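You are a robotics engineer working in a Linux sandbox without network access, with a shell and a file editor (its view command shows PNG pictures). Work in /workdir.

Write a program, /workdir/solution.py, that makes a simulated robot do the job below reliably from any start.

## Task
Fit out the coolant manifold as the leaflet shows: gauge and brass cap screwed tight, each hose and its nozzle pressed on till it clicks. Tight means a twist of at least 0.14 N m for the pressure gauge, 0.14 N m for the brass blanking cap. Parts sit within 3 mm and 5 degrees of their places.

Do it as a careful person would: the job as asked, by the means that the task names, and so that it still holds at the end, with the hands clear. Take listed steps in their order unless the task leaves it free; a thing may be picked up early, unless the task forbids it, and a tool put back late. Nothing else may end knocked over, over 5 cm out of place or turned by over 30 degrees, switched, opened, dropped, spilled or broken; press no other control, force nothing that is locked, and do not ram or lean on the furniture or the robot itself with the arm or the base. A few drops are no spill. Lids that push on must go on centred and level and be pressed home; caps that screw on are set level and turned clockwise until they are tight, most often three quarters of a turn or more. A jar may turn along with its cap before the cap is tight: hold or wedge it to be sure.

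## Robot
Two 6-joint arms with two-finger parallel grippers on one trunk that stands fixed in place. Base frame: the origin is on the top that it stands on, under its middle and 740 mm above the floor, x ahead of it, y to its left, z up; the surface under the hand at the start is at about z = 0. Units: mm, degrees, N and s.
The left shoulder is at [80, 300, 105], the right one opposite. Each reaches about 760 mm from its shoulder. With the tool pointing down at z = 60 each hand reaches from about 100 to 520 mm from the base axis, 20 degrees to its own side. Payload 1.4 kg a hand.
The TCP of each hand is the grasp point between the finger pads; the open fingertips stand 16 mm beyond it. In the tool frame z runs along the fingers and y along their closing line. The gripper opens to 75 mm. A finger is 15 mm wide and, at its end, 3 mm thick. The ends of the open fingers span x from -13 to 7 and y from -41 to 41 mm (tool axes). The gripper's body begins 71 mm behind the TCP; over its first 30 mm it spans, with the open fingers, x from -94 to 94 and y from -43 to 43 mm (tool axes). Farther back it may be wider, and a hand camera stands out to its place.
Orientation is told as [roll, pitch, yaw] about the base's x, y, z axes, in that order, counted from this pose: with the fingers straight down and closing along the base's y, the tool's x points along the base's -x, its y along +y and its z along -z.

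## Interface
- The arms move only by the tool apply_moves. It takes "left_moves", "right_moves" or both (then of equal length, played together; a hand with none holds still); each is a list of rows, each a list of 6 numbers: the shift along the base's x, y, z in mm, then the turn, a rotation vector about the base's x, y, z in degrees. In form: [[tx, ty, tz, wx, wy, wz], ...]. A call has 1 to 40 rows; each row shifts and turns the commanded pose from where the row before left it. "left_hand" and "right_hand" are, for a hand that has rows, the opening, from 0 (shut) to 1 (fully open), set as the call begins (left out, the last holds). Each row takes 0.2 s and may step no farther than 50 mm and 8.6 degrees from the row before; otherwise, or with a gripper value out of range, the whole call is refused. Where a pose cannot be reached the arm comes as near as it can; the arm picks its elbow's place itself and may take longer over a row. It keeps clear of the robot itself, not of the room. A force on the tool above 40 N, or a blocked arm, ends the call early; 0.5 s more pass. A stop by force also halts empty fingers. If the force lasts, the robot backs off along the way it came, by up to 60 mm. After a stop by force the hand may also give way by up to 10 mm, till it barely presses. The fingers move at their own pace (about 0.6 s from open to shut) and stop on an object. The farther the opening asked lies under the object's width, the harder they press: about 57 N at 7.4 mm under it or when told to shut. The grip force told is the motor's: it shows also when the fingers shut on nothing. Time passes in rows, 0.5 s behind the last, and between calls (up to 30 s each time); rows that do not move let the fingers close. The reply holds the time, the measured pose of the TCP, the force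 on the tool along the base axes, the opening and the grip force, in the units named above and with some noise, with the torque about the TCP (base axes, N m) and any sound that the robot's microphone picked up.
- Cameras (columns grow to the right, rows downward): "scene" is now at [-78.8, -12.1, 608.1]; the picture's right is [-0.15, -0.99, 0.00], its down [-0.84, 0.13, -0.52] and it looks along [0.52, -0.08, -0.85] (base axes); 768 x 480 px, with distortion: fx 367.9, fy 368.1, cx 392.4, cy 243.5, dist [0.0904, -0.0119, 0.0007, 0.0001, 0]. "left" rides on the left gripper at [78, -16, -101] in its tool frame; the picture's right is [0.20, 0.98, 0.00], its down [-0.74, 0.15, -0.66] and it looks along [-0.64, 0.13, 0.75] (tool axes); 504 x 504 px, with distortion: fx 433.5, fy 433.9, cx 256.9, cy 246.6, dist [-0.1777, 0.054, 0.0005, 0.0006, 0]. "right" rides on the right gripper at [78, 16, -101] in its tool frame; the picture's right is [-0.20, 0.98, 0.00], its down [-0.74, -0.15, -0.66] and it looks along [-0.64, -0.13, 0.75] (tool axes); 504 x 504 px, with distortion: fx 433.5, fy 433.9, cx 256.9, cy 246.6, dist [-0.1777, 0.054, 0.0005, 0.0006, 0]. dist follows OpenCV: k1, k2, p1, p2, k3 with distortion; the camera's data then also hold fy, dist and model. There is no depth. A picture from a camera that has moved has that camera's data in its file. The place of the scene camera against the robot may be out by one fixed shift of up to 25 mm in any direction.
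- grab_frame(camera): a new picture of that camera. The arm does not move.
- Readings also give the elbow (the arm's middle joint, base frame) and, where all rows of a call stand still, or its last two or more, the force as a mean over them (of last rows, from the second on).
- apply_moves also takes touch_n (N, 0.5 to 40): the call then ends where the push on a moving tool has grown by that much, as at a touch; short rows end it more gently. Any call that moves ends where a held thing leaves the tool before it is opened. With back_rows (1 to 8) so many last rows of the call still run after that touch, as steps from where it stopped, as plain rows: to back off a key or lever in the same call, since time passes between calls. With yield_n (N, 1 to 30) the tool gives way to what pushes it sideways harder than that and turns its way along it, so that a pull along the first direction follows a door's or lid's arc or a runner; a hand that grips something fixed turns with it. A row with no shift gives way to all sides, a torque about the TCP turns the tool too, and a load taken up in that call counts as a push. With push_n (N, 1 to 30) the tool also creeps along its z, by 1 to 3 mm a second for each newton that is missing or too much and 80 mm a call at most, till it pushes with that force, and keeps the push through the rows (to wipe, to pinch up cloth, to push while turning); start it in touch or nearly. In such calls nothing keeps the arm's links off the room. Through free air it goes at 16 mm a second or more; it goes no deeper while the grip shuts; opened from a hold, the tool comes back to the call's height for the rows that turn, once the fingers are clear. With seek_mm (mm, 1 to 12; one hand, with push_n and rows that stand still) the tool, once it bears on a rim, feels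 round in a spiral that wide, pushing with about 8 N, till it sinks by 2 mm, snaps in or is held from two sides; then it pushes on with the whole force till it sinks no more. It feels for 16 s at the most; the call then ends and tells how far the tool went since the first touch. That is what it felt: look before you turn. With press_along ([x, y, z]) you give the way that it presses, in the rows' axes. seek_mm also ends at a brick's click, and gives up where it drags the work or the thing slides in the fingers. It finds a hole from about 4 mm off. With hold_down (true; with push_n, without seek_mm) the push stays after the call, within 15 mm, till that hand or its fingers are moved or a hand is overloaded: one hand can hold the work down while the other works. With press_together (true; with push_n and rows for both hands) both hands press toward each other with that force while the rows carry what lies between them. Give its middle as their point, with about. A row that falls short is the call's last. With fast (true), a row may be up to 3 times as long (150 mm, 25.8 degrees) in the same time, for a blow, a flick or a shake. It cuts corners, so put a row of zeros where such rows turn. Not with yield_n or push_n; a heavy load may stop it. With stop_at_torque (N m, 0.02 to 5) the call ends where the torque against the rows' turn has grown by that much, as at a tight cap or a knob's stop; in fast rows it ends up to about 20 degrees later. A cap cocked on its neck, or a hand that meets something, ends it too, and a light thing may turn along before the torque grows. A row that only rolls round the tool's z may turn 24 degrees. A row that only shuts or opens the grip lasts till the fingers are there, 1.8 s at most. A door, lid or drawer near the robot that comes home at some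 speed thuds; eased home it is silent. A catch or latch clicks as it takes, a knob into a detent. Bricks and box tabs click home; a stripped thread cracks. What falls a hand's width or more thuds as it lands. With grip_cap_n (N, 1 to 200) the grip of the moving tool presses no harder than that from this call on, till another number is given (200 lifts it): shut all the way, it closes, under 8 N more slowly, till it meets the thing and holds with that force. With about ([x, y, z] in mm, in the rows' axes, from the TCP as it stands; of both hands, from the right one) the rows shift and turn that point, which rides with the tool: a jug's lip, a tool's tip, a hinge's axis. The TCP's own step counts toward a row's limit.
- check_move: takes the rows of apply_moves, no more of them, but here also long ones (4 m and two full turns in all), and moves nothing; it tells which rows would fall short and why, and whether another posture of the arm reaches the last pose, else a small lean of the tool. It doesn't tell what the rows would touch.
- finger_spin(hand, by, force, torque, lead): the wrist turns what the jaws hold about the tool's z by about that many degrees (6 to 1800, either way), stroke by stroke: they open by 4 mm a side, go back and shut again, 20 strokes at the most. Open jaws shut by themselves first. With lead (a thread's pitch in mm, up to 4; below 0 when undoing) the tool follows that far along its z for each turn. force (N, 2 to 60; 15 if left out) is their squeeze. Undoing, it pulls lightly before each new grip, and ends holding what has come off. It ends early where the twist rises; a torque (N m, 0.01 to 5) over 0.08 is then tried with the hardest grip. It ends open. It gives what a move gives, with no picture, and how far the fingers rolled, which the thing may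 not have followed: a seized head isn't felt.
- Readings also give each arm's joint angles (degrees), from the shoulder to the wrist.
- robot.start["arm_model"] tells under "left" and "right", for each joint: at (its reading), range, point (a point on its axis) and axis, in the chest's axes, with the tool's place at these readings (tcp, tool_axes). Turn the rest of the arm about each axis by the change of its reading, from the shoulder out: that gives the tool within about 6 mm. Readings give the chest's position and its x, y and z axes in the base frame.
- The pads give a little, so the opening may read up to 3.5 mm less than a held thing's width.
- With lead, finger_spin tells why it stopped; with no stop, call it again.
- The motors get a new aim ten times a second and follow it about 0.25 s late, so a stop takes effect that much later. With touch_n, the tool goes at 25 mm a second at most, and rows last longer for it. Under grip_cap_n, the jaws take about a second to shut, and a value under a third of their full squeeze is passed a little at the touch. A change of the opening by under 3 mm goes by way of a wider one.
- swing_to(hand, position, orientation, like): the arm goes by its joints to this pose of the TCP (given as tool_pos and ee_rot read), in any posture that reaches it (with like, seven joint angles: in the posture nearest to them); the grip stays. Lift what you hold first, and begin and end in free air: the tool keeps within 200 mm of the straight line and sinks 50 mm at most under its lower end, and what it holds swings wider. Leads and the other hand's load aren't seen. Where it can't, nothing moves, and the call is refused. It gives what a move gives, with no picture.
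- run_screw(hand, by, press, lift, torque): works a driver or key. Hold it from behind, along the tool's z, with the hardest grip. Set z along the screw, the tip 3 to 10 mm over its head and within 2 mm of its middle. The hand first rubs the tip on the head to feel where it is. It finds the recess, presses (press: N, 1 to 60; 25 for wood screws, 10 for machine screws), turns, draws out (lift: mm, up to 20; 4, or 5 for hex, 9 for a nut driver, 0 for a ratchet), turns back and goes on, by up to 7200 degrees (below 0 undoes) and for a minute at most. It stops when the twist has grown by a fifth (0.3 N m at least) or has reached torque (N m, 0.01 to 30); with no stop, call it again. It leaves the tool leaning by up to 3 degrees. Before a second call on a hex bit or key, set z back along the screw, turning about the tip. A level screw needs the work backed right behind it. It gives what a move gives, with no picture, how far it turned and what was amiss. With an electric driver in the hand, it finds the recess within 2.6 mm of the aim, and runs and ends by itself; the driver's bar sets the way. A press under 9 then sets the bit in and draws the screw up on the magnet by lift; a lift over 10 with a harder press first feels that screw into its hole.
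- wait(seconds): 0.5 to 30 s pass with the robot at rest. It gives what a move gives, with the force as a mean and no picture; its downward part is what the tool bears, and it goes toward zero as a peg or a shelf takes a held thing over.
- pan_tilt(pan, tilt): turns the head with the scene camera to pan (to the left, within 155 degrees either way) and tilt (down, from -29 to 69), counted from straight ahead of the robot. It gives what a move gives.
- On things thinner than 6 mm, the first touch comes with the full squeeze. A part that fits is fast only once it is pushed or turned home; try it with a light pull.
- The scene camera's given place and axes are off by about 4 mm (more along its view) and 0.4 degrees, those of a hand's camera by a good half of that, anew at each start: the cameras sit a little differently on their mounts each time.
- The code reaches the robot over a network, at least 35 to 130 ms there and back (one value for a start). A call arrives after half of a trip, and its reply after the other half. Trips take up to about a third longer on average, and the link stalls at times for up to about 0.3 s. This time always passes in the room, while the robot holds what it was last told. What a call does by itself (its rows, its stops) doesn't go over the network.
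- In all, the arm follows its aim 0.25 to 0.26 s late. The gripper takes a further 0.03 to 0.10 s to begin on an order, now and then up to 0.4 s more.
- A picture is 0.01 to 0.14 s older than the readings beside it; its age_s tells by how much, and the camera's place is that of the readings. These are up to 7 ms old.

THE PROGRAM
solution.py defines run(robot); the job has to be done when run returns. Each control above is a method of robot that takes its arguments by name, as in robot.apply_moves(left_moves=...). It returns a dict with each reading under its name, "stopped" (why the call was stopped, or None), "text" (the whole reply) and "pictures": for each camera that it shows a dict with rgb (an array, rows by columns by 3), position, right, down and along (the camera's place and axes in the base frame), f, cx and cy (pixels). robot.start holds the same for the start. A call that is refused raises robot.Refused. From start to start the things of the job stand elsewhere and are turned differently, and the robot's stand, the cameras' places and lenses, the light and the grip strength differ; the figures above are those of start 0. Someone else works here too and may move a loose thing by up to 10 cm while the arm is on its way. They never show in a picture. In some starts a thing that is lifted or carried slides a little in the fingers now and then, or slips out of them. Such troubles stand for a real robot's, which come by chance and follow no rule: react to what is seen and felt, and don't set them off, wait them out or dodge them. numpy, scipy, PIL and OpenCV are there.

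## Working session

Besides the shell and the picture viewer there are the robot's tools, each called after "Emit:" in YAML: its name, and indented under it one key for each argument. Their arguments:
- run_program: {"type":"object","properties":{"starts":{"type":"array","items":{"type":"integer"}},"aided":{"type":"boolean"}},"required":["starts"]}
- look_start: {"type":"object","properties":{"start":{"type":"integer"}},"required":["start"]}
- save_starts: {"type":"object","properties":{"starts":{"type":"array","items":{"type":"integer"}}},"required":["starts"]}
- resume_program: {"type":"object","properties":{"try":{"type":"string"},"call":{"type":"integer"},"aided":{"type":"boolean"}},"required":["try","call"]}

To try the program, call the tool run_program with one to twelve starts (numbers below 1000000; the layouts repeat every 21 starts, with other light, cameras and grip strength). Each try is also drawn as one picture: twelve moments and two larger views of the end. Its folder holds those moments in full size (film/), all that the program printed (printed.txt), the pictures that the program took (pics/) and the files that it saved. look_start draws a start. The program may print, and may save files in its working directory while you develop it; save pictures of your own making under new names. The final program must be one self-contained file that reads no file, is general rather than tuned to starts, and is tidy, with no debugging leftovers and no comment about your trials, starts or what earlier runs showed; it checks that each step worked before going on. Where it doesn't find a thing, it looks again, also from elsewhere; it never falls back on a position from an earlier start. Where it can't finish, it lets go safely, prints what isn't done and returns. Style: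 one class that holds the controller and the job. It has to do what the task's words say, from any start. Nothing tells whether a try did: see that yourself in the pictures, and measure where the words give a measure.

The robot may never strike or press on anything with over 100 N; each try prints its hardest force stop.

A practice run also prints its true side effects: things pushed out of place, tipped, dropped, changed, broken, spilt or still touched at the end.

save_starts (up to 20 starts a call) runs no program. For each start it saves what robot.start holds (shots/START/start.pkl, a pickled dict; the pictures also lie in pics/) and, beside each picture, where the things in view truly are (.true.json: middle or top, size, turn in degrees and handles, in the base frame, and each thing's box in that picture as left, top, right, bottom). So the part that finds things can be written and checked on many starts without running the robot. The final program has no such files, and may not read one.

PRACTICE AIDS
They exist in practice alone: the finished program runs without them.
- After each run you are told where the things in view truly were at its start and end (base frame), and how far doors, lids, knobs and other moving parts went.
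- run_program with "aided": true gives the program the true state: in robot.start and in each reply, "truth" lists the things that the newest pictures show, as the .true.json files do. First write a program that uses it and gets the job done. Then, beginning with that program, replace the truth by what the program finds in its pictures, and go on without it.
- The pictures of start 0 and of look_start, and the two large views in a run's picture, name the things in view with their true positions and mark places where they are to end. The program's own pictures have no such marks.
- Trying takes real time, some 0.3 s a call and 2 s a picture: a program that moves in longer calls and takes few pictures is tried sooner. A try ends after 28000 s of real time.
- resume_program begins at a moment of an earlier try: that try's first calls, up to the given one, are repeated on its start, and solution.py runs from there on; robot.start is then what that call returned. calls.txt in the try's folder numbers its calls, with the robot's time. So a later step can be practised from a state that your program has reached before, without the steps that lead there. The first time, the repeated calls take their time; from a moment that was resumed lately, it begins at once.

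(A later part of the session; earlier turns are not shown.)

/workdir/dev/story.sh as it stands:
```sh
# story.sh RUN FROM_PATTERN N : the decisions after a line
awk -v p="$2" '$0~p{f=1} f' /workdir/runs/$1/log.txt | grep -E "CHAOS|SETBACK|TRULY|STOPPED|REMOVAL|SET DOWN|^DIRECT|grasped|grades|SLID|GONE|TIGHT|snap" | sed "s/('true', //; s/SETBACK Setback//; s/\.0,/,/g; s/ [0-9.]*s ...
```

View /workdir/tmp/m.png

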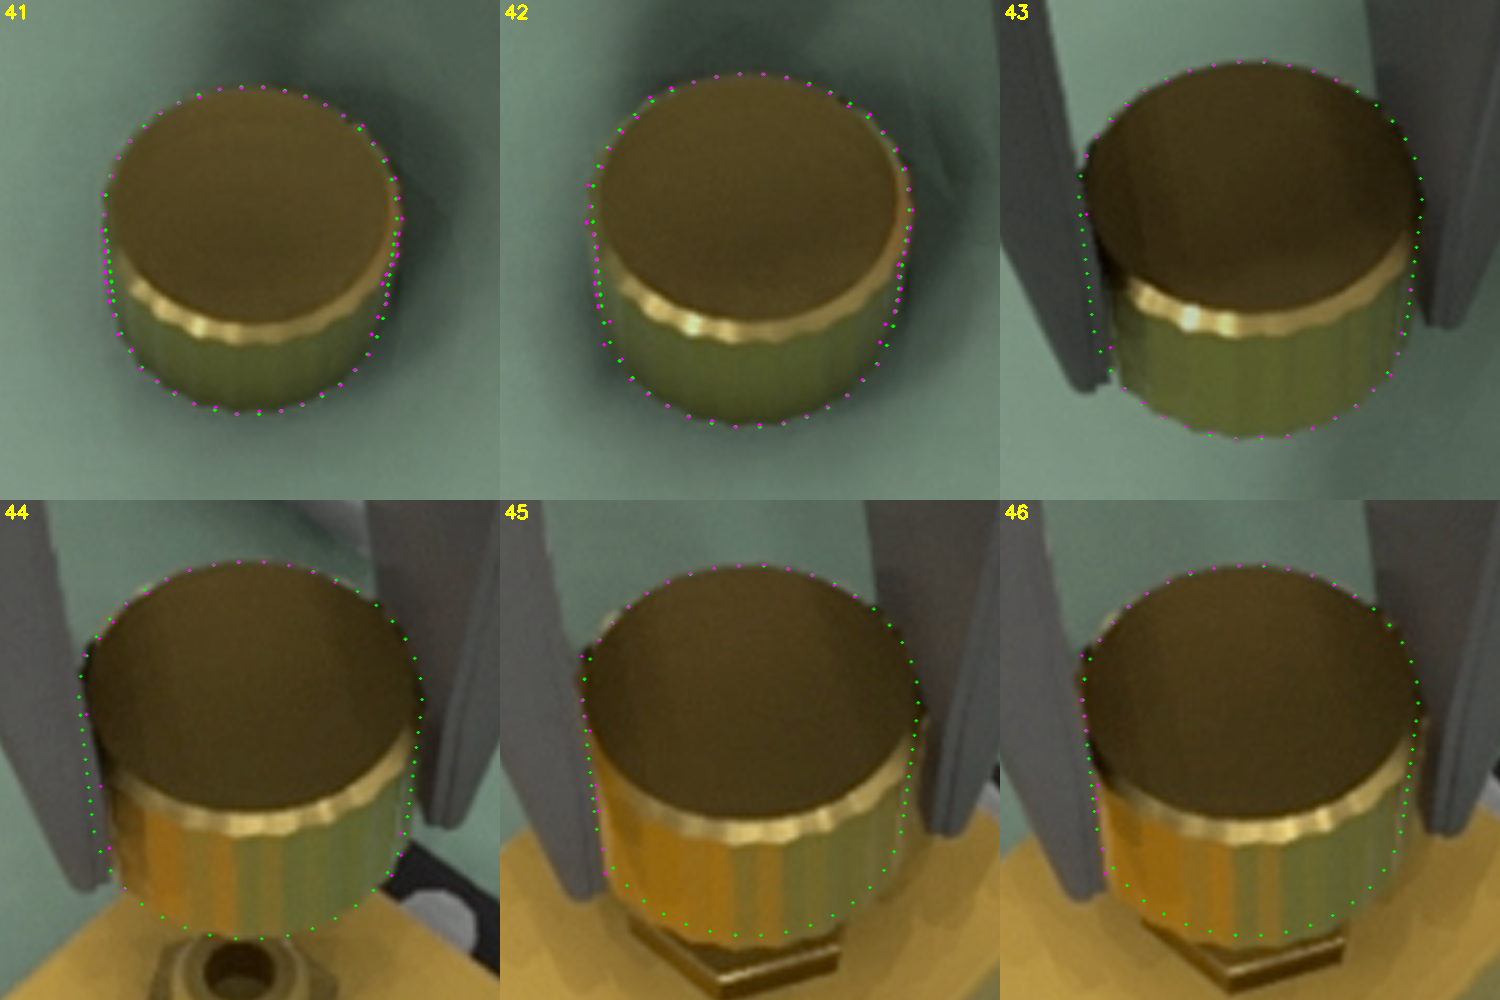

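```bash
cd /workdir; sh dev/story.sh 037_start46 "CHAOS long" 14; grep -h "sweep" runs/037_start46/log.txt | uniq -c | head -4; echo; sh dev/story.sh 037_start53 "CHAOS long" 16;  grep -h "sweep" runs/037_start53/log.txt | head -3; echo; sh dev/story.sh 037_start45 "CHAOS pres" 6; grep -h "found" runs/037_start45/log.txt | grep -o "[pP][rR][eE][sS][^ ]*(1[2-5][0-9],-*[0-9]\{1,2\}|...)" | xargs echo; echo;  sh dev/story.sh 037_start42 "CHAOS shower" 40 | grep -v "^TRULY\|^DIRECT" | head -24
```

```text
CHAOS long hose row 22 of 33 foot [ 45.5  67.9 104.1] tilt 5
TRULY long hose [446, -163, 9.0], 90, -22.0)
DIRECT LONG~90(158,57|1.8) 0 cost 100.0 
REMOVAL LONG~90(158,57|1.8) none
DIRECT LONG~90(158,57|1.8) 0 cost 100.0 
REMOVAL LONG~90(158,57|1.8) none
DIRECT LONG~90(158,57|1.8) 0 cost 100.0 
REMOVAL LONG~90(158,57|1.8) none
REMOVAL sweep LONG~90(158,57|1.8) right 2 to [157.8 156.5   8.1]
TRULY long hose [442, -115, 9.0], 90, -24.0)
DIRECT LONG~90(154,104|1.6) 0 cost 100.0 
REMOVAL LONG~90(154,104|1.6) none
DIRECT LONG~90(154,104|1.6) 0 cost 100.0 
REMOVAL LONG~90(154,104|1.6) none
      1 REMOVAL sweep LONG~90(158,57|1.8) right 2 to [157.8 156.5   8.1] 9.1s
      1 REMOVAL sweep LONG~90(154,104|1.6) none 1.0s
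      1 REMOVAL sweep LONG~89(152,106|1.5) none 0.0s
      1 REMOVAL sweep LONG~88(154,106|1.5) none 0.5s

CHAOS long hose row 4 of 15 foot [ 87.2 143.5  71.8] tilt 0
TRULY long hose [464, 123, 8.0], 90, -34.0)
DIRECT LONG~90(152,84|1.8) 0 cost 100.0 
REMOVAL LONG~90(152,84|1.8) none
DIRECT LONG~90(152,84|1.8) 0 cost 100.0 
REMOVAL LONG~90(152,84|1.8) none
DIRECT LONG~90(152,84|1.8) 0 cost 100.0 
REMOVAL LONG~90(152,84|1.8) none
REMOVAL sweep LONG~90(152,84|1.8) none
('no hand can get at it')
TRULY long hose [464, 123, 8.0], 90, -34.0)
DIRECT LONG~90(151,85|1.7) 0 cost 100.0 
REMOVAL LONG~90(151,85|1.7) none
DIRECT LONG~90(151,85|1.7) 0 cost 100.0 
REMOVAL LONG~90(151,85|1.7) none
DIRECT LONG~90(151,85|1.7) 0 cost 100.0 
REMOVAL sweep LONG~90(152,84|1.8) none 0.0s
REMOVAL sweep LONG~90(151,85|1.7) none 0.0s
REMOVAL sweep LONG~90(154,87|1.8) none 0.0s

CHAOS pressure gauge row 12 of 18 foot [16.7 34.  99.9] tilt 9
GONE pressure gauge 2 0.04 [0. 0.] [477, -227, 17.0], 0, 16.0)
TRULY pressure gauge [477, -227, 17.0], 0, 16.0)
('it is not to be found')
GONE pressure gauge 2 0.06 [0. 0.] [477, -227, 17.0], 0, 16.0)
TRULY pressure gauge [477, -227, 17.0], 0, 16.0)
pres~58(129,60|1.0) pres~43(120,10|1.1) PRES(136,-9|1.6) pres~44(120,91|1.1) PRES(136,-6|1.6) pres(120,22|1.3) pres~59(141,-19|1.2) PRES(136,-9|1.5) pres(136,-8|1.5) PRES(134,-9|1.6) pres~40(137,59|1.1) PRES(137,-6|1.8)

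CHAOS shower row 12 of 19 foot [ -5.4  91.2 182.4] tilt 14
REMOVAL SHOW~82(-49,310|1.7) none
REMOVAL sweep SHOW~82(-49,310|1.7) none
('no hand can get at it')
REMOVAL SHOW~82(-49,309|1.8) none
REMOVAL sweep SHOW~82(-49,309|1.8) none
('no hand can get at it')
REMOVAL SHOW~82(-49,309|1.8) none
REMOVAL sweep SHOW~82(-49,309|1.8) none
('no hand can get at it')
REMOVAL SHOW~83(-49,310|1.7) none
REMOVAL sweep SHOW~83(-49,310|1.7) none
('no hand can get at it')
REMOVAL SHOW~82(-48,309|1.8) none
REMOVAL sweep SHOW~82(-48,309|1.8) none
('no hand can get at it')
   grades share 0.92 match 0.92 shown 1.00 fill 0.93 |
   grades share 0.90 match 0.92 shown 1.00 fill 0.88 |
   grasped lean 1 h 12
  1393 r 15 {'push_n': 15, 'press_along': [0, 0, -1]} t 2760.0 16.0 56.8 ['heard: snap']
REMOVAL SHOW~82(-48,308|1.8) none
REMOVAL sweep SHOW~82(-48,308|1.8) none
('no hand can get at it')
```

```bash
cd /workdir; ls runs/037_start46/film | tail -4; python3 - <<'EOF'
import cv2,glob,numpy as np
ims=[]
for s in (46,53,45,42):
    f=cv2.imread(f'/workdir/runs/037_start{s}/film.png'); print(f.shape); h,w=f.shape[:2]; ims.append(f[int(h*.58):,:])
w=min(i.shape[1] for i in ims); m=np.vstack([i[:,:w] for i in ims]); cv2.imwrite('/workdir/tmp/m.png',cv2.resize(m,None,fx=min(1,1400/w),fy=min(1,1400/w),interpolation=cv2.INTER_AREA))
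EOF
```

```text
08_1290s.png
09_1462s.png
10_1596s.png
11_1699s.png
(1000, 1280, 3)
(1000, 1280, 3)
(1000, 1280, 3)
(1000, 1280, 3)
```

View /workdir/tmp/m.png

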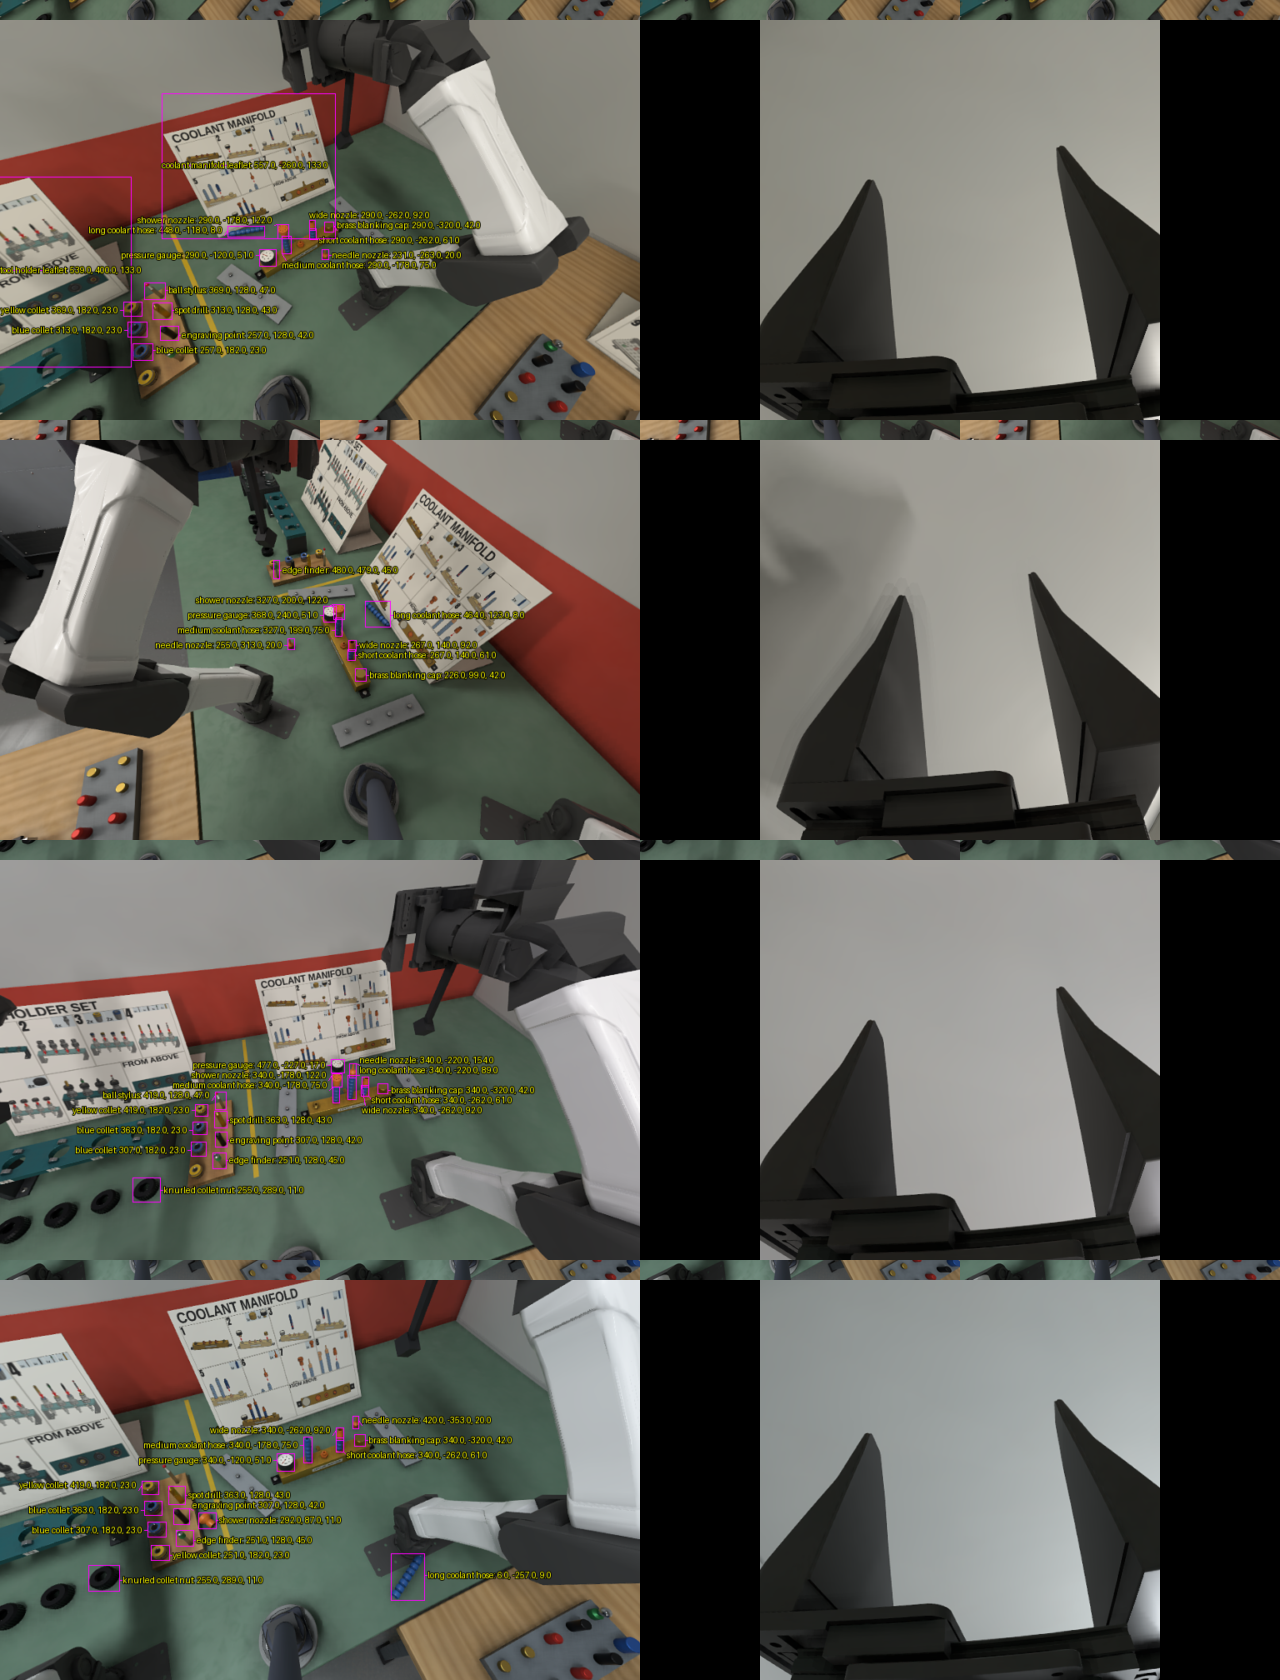

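```bash
cd /workdir; ls; ls dev dev/src; wc -l dev/src/*.py; cat dev/build.sh
```

```text
dev
pics
runs
shots
solution.py
start0
tmp
dev:
__pycache__
ba0.py
build.sh
cam.py
chaos.py
col.py
dbg.py
det.py
det2.py
det3.py
drv.py
ed.py
exp.py
fake.py
h1.py
h2.py
kin.py
leans.py
log.txt
man0.py
mapv.py
mont.py
ov.py
remov.py
show.py
slips.py
sol.py
src
story.sh
sum.sh
t1.py
t10.py
t11.py
t12.py
t13.py
t14.py
t15.py
t16.py
t17.py
t18.py
t19.py
t2.py
t20.py
t21.py
t22.py
t23.py
t24.py
t25.py
t26.py
t27.py
t28.py
t29.py
t3.py
t30.py
t31.py
t32.py
t33.py
t34.py
t35.py
t36.py
t37.py
t4.py
t40.py
t41.py
t42.py
t43.py
t44.py
t45.py
t46.py
t47.py
t48.py
t5.py
t6.py
t7.py
t8.py
t9.py
tip.py
vis.py
vw.py
wrapper.py

dev/src:
a_head.py
b_geom.py
c_things.py
d_vision.py
e_body.py
f_find.py
j_job.py
k_job.py
    17 dev/src/a_head.py
   203 dev/src/b_geom.py
    55 dev/src/c_things.py
   270 dev/src/d_vision.py
   107 dev/src/e_body.py
   194 dev/src/f_find.py
   379 dev/src/j_job.py
   681 dev/src/k_job.py
  1906 total
cd /workdir; cat dev/src/[a-z]_*.py > dev/sol.py
```

```bash
cd /workdir/dev/src; cat a_head.py b_geom.py c_things.py
```

```text
"""Fits out the coolant manifold: gauge, blanking cap, three hoses and their nozzles.

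All places are kept in the manifold's frame (mm, degrees): origin on the bench under its middle,
x towards its back, y towards the gauge end, z up. The joint readings are too coarse for the fits,
so every hand picture that shows the manifold also refines a calibration of that arm.
"""
from contextlib import contextmanager, suppress
from itertools import product, takewhile
from types import SimpleNamespace as Bag

import cv2
import numpy as np
from scipy import ndimage
from scipy.spatial.transform import Rotation

X, Y, Z = np.eye(3)


# ---------------------------------------------------------------- geometry

def length(v):
    return np.linalg.norm(v, axis=-1)


def unit(v):
    return v / np.maximum(length(v)[..., None], 1e-9)


def turn(vector):
    """Rotation matrices of rotation vectors in degrees."""
    return Rotation.from_rotvec(np.reshape(vector, (-1, 3)), degrees=True).as_matrix().reshape(np.shape(vector) + (3,))


def turn_of(matrix):
    return Rotation.from_matrix(matrix.reshape(-1, 3, 3)).as_rotvec(degrees=True).reshape(matrix.shape[:-1])


def angle_between(a, b):
    return np.degrees(np.arccos(np.clip((unit(a) * unit(b)).sum(-1), -1, 1)))


def swing(a, b):
    """The smallest rotation that takes the direction a to b."""
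    axis = np.cross(a, b)
    return turn(unit(axis if length(axis) > 1e-9 else np.cross(a, [0.6, 0.8, 0])) * angle_between(a, b))


def frame(rotation=np.eye(3), position=np.zeros(3)):
    """4 x 4 poses of rotations and positions, which are broadcast together."""
    pose = np.zeros(np.broadcast_shapes(np.shape(rotation)[:-2], np.shape(position)[:-1]) + (4, 4))
    pose[..., :3, :3], pose[..., :3, 3], pose[..., 3, 3] = rotation, position, 1
    return pose


def inverse(pose):
    return np.linalg.inv(pose)


def carry(pose, points):
    return np.asarray(points, float) @ np.swapaxes(pose[..., :3, :3], -1, -2) + pose[..., None, :3, 3]


def shifted(pose, shift):
    return frame(pose[..., :3, :3], pose[..., :3, 3] + shift)


def aligned(pose, axis, position):
    """The pose with its z turned to this axis the shortest way, at this position."""
    return frame(swing(pose[:3, 2], axis) @ pose[:3, :3], position)


def nudged(pose, step):
    """The pose shifted by step[:3] and turned about its own origin by step[3:]."""
    return frame(turn(step[..., 3:]) @ pose[..., :3, :3], pose[..., :3, 3] + step[..., :3])


def step_between(start, end):
    spin = turn_of(end[..., :3, :3] @ np.swapaxes(start[..., :3, :3], -1, -2))
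    return np.concatenate([end[..., :3, 3] - start[..., :3, 3], spin], -1)


def circle(count):
    angle = np.arange(count) * 2 * np.pi / count
    return np.c_[np.cos(angle), np.sin(angle), np.zeros(count)]


def ramp(value, zero, one):
    return np.clip((value - zero) / (one - zero), 0, 1)


# ---------------------------------------------------------------- kinematics

JOINTS = [0, 1, 3, 4, 5, 6]
STRETCHED = np.array([0., 0, 90, 0, 90, 0])
STRETCHED_AXES = np.array([Z, Y, Y, Y, Z, X])
STRETCHED_TOOL = np.array([-Z, Y, X]).T
TOOL_DOWN = np.diag([-1., 1, -1])

# An arm's calibration: shift of its foot, joint offsets, sag of the pitch joints, camera mount.
FOOT, OFFSETS, SAG, MOUNT = slice(0, 3), slice(3, 9), slice(9, 12), slice(12, 18)
CALIBRATION_MEAN = np.zeros(18)
CALIBRATION_SPREAD = np.r_[15, 15, 1.5, 1.2, 1.5, 2, 3, 2, 3, .5, .5, .5, 2, 2, 2, .25, .25, .25]
PICTURE_SPREAD = np.r_[.4, .4, .4, .15, .15, .15]


def read_pose(reply, side):
    rotation = Rotation.from_euler("xyz", reply[side + "_ee_rot"], degrees=True).as_matrix()
    return frame(rotation @ TOOL_DOWN, reply[side + "_tool_pos"])


def read_camera(picture):
    u, _, v = np.linalg.svd(np.array([picture["right"], picture["down"], picture["along"]], float).T)
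    return frame(u @ v, picture["position"])


def make_arm(start, side):
    """Link lengths and limits from the robot's own model, with angles counted from the stretched pose."""
    model = start["arm_model"][side]
    at, limits, axes = (np.array(model[key], float)[JOINTS] for key in ("at", "range", "axis"))
    points = np.vstack([np.array(model["point"])[JOINTS], model["tcp"]]) + start["chest position"]
    for i in range(6):
        rotation = turn(unit(axes[i]) * (STRETCHED[i] - at[i]))
        points[i + 1:] = (points[i + 1:] - points[i]) @ rotation.T + points[i]
        axes[i + 1:] = axes[i + 1:] @ rotation.T
    sign = np.sign((axes * STRETCHED_AXES).sum(1))
    links = np.diff(points[:4, 0] + 1j * points[:4, 2])
    return Bag(side=side, root=frame(position=points[0]), links=np.r_[links, points[4, 0] - points[3, 0]],
               hand=(points[6] - [points[4, 0], *points[5, 1:]]) @ STRETCHED_TOOL,
               limits=np.sort((limits.T - STRETCHED) * sign, axis=0),
               mount=inverse(read_pose(start, side)) @ read_camera(start["pictures"][side]),
               calibration=CALIBRATION_MEAN.copy(), doubt=np.diag(CALIBRATION_SPREAD ** 2), sights=[],
               stand=frame(position=points[0]), held=None)


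def link_ends(arm, joints):
    """Shoulder, elbow, wrist and swivel in the arm's upright plane, as reach + i * height."""
    pitch = np.cumsum(joints[..., :4] * [0, 1, 1, 1], -1)
    return np.cumsum(arm.links * np.exp(-1j * np.radians(pitch)), -1)


def forward(arm, joints):
    """The tool's poses and the link ends, in the frame of the arm's root."""
    ends, heading = link_ends(arm, joints), np.radians(joints[..., :1])
    points = np.stack([ends.real * np.cos(heading), ends.real * np.sin(heading), ends.imag], -1)
    rotation = (turn(joints[..., :1] * Z) @ turn(joints[..., 1:4].sum(-1, keepdims=True) * Y)
                @ turn(joints[..., 4:5] * Z) @ turn(joints[..., 5:] * X) @ STRETCHED_TOOL)
    return frame(rotation, points[..., 3, :] + rotation @ arm.hand), points


def backward(arm, pose):
    """Joint angles, elbow up, for poses in the root's frame; nan where they are out of reach."""
    swivel = pose[..., :3, 3] - pose[..., :3, :3] @ arm.hand
    heading = np.degrees(np.arctan2(swivel[..., 1], swivel[..., 0]))
    wrist = turn(-heading[..., None] * Z) @ pose[..., :3, :3] @ STRETCHED_TOOL.T
    pitch = np.arctan2(-wrist[..., 2, 0], wrist[..., 0, 0])
    pitch = np.where(pitch < -np.pi / 2, pitch + 2 * np.pi, pitch)
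    shoulder, upper, fore, last = arm.links
    span = length(swivel[..., :2]) + 1j * swivel[..., 2] - shoulder - last * np.exp(-1j * pitch)
    cosine = (abs(span) ** 2 - abs(upper) ** 2 - abs(fore) ** 2) / (2 * abs(upper) * abs(fore))
    elbow = np.arccos(np.where(abs(cosine) < 1, cosine, np.nan)) + np.angle(fore / upper)
    lean = np.angle((upper + fore * np.exp(-1j * elbow)) * np.conj(span))
    return np.degrees(np.stack([np.radians(heading), lean, elbow, pitch - lean - elbow,
                                np.arcsin(np.clip(wrist[..., 1, 0], -1, 1)),
                                np.arctan2(-wrist[..., 1, 2], wrist[..., 1, 1])], -1))


def joint_error(arm, joints, calibration):
    """True less read joint angles: fixed offsets, and a sag that grows with each joint's lever."""
    reach = link_ends(arm, joints).real
    lever = (reach[..., 3:] - reach[..., :3]) / 300 - [1, 1, 0]
    error = np.zeros_like(joints) + calibration[OFFSETS]
    error[..., 1:4] += calibration[SAG] * lever
    return error


def placed_root(arm):
    return shifted(arm.stand, arm.calibration[FOOT])


def true_tool(arm, read_joints, calibration):
    tool = forward(arm, read_joints + joint_error(arm, read_joints, calibration))[0]
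    return shifted(arm.stand @ tool, calibration[FOOT])


def true_mount(arm, calibration):
    return nudged(arm.mount, calibration[MOUNT])


def joints_for(arm, pose):
    """The joint readings at which the tool truly has these poses."""
    joints = backward(arm, inverse(placed_root(arm)) @ pose)
    return joints - joint_error(arm, joints - arm.calibration[OFFSETS], arm.calibration)


def joint_room(arm, joints):
    """Degrees to the nearest limit, the stretched elbow included; negative where out of reach."""
    room = np.minimum(joints - arm.limits[0], arm.limits[1] - joints).min(-1)
    straight = np.degrees(np.angle(arm.links[2] / arm.links[1]))
    return np.nan_to_num(np.minimum(room, joints[..., 2] - straight - 20), nan=-90)


def camera_slopes(arm, read_joints, calibration):
    """The hand camera's poses, and how they change with each value of the calibration."""
    poses = [true_tool(arm, read_joints, tried) @ true_mount(arm, tried)
             for tried in calibration + .01 * np.eye(19, 18, -1)]
    return poses[0], np.stack([step_between(poses[0], pose) / .01 for pose in poses[1:]], -1)


def calibrate(arm, rounds):
    """Robust least squares over all sights of the manifold."""
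    joints, seen, trust = (np.array(column) for column in zip(*arm.sights))
    for i in range(rounds):
        poses, slopes = camera_slopes(arm, joints, arm.calibration)
        miss = step_between(poses, seen)
        badness = np.einsum("ni,nij,nj->n", miss, trust, miss)
        weighted = slopes.transpose(0, 2, 1) @ trust / (1 + badness * (i > 0) / 30)[:, None, None]
        arm.doubt = np.linalg.inv((weighted @ slopes).sum(0) + np.diag(CALIBRATION_SPREAD ** -2))
        pull = (CALIBRATION_MEAN - arm.calibration) / CALIBRATION_SPREAD ** 2
        arm.calibration = arm.calibration + arm.doubt @ (np.einsum("nij,nj->i", weighted, miss) + pull)


# ---------------------------------------------------------------- the things

def hose_profile(joints):
    ribs = [(radius, 14 * i + z) for i in range(joints) for radius, z in ((8.1, 0), (8.45, 8.5), (5, 13.6))]
    head = (8.1, 0), (8.4, 6), (8.1, 14), (4.4, 14.8), (5.5, 16.7), (5.8, 18.6), (5.5, 20.5), (4.3, 22.4)
    return ribs + [(radius, 14 * joints + z) for radius, z in head]


def falls(profile):
    """For each whole degree of tilt: the height of a part's foot when it touches the bench, and the tilt it falls to."""
    tilts, (radii, heights) = np.arange(181), profile.T
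    sine, cosine = np.sin(np.radians(tilts)), np.cos(np.radians(tilts))
    foot = (np.outer(sine, radii) - np.outer(cosine, heights)).max(1)
    shell = length(np.diff(profile, axis=0)) * (radii[1:] + radii[:-1])
    energy = foot + cosine * np.average((heights[1:] + heights[:-1]) / 2, weights=shell)
    lower = tilts - 1 + np.lib.stride_tricks.sliding_window_view(np.r_[np.inf, energy, np.inf], 3).argmin(1)
    for _ in range(8):
        lower = lower[lower]
    return foot, lower


def make_part(name, colour, profile, seat, hold, base=None):
    """A turned part: its outline as (radius, height) from the foot up, its foot's place when fitted,
    the heights between which it may be pinched, and the part that it goes on."""
    profile = np.array(profile, float)
    foot, falls_to = falls(profile)
    return Bag(name=name, colour=colour, profile=profile, radius=profile[:, 0].max(), height=profile[-1, 1],
               foot=foot, falls_to=falls_to, seat=np.array([0, *seat], float), hold=hold, base=base,
               threaded=colour not in ("blue", "orange"))


GAUGE = make_part("pressure gauge", "white", [(9.5, 0), (9.5, 13.9), (20, 14), (20, 34)], (100, 34), (24, 26))
FALLEN_GAUGE = Bag(**vars(GAUGE))  # known by its whole outline, as its dial may not show
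CAP = make_part("brass blanking cap", "warm", [(12.85, 0), (12.85, 14.9), (11.8, 16)], (-100, 34), (9, 11))
LONG_HOSE = make_part("long hose", "blue", hose_profile(6), (0, 36), (28, 55))
MEDIUM_HOSE = make_part("medium hose", "blue", hose_profile(4), (42, 36), (26, 48))
SHORT_HOSE = make_part("short hose", "blue", hose_profile(2), (-42, 36), (22, 32))
NEEDLE = make_part("needle nozzle", "orange", [(8.1, 0), (8.5, 13), (2.95, 19), (1.95, 40)],
                   (0, 134), (8, 10), LONG_HOSE)
SHOWER = make_part("shower nozzle", "orange", [(8.1, 0), (8.5, 11), (6, 16), (13, 23), (13, 31), (12.3, 32)],
                   (42, 106), (26, 28), MEDIUM_HOSE)
WIDE = make_part("wide nozzle", "orange", [(8.1, 0), (8.45, 13), (6.9, 18), (6.2, 27), (5.2, 28)],
                 (-42, 78), (8, 10), SHORT_HOSE)
PARTS = [GAUGE, CAP, LONG_HOSE, MEDIUM_HOSE, SHORT_HOSE, NEEDLE, SHOWER, WIDE]
OVERLAP = 8.5  # how far a fitted part reaches down over its spigot, nipple or hose
PITCH = 1.5
DIAL_RADIUS = 17.85
MANIFOLD = np.array([19.83, 121.7, 30.])
SPIGOTS = np.array([[0, y, 45.] for y in (-42, 0, 42)])
NIPPLES = np.array([[0, y, 41.45] for y in (-100, 100)])

SPIGOT_BLOCKS = [(spigot[:2], (10, 10), spigot[2]) for spigot in SPIGOTS]
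MANIFOLD_BLOCKS = [((0, 0), MANIFOLD[:2], 30), ((0, 0), (12, 140), 8), ((33, 0), (15, 7), 22), *SPIGOT_BLOCKS,
                   *((nipple[:2], (7, 7), nipple[2]) for nipple in NIPPLES)]
```

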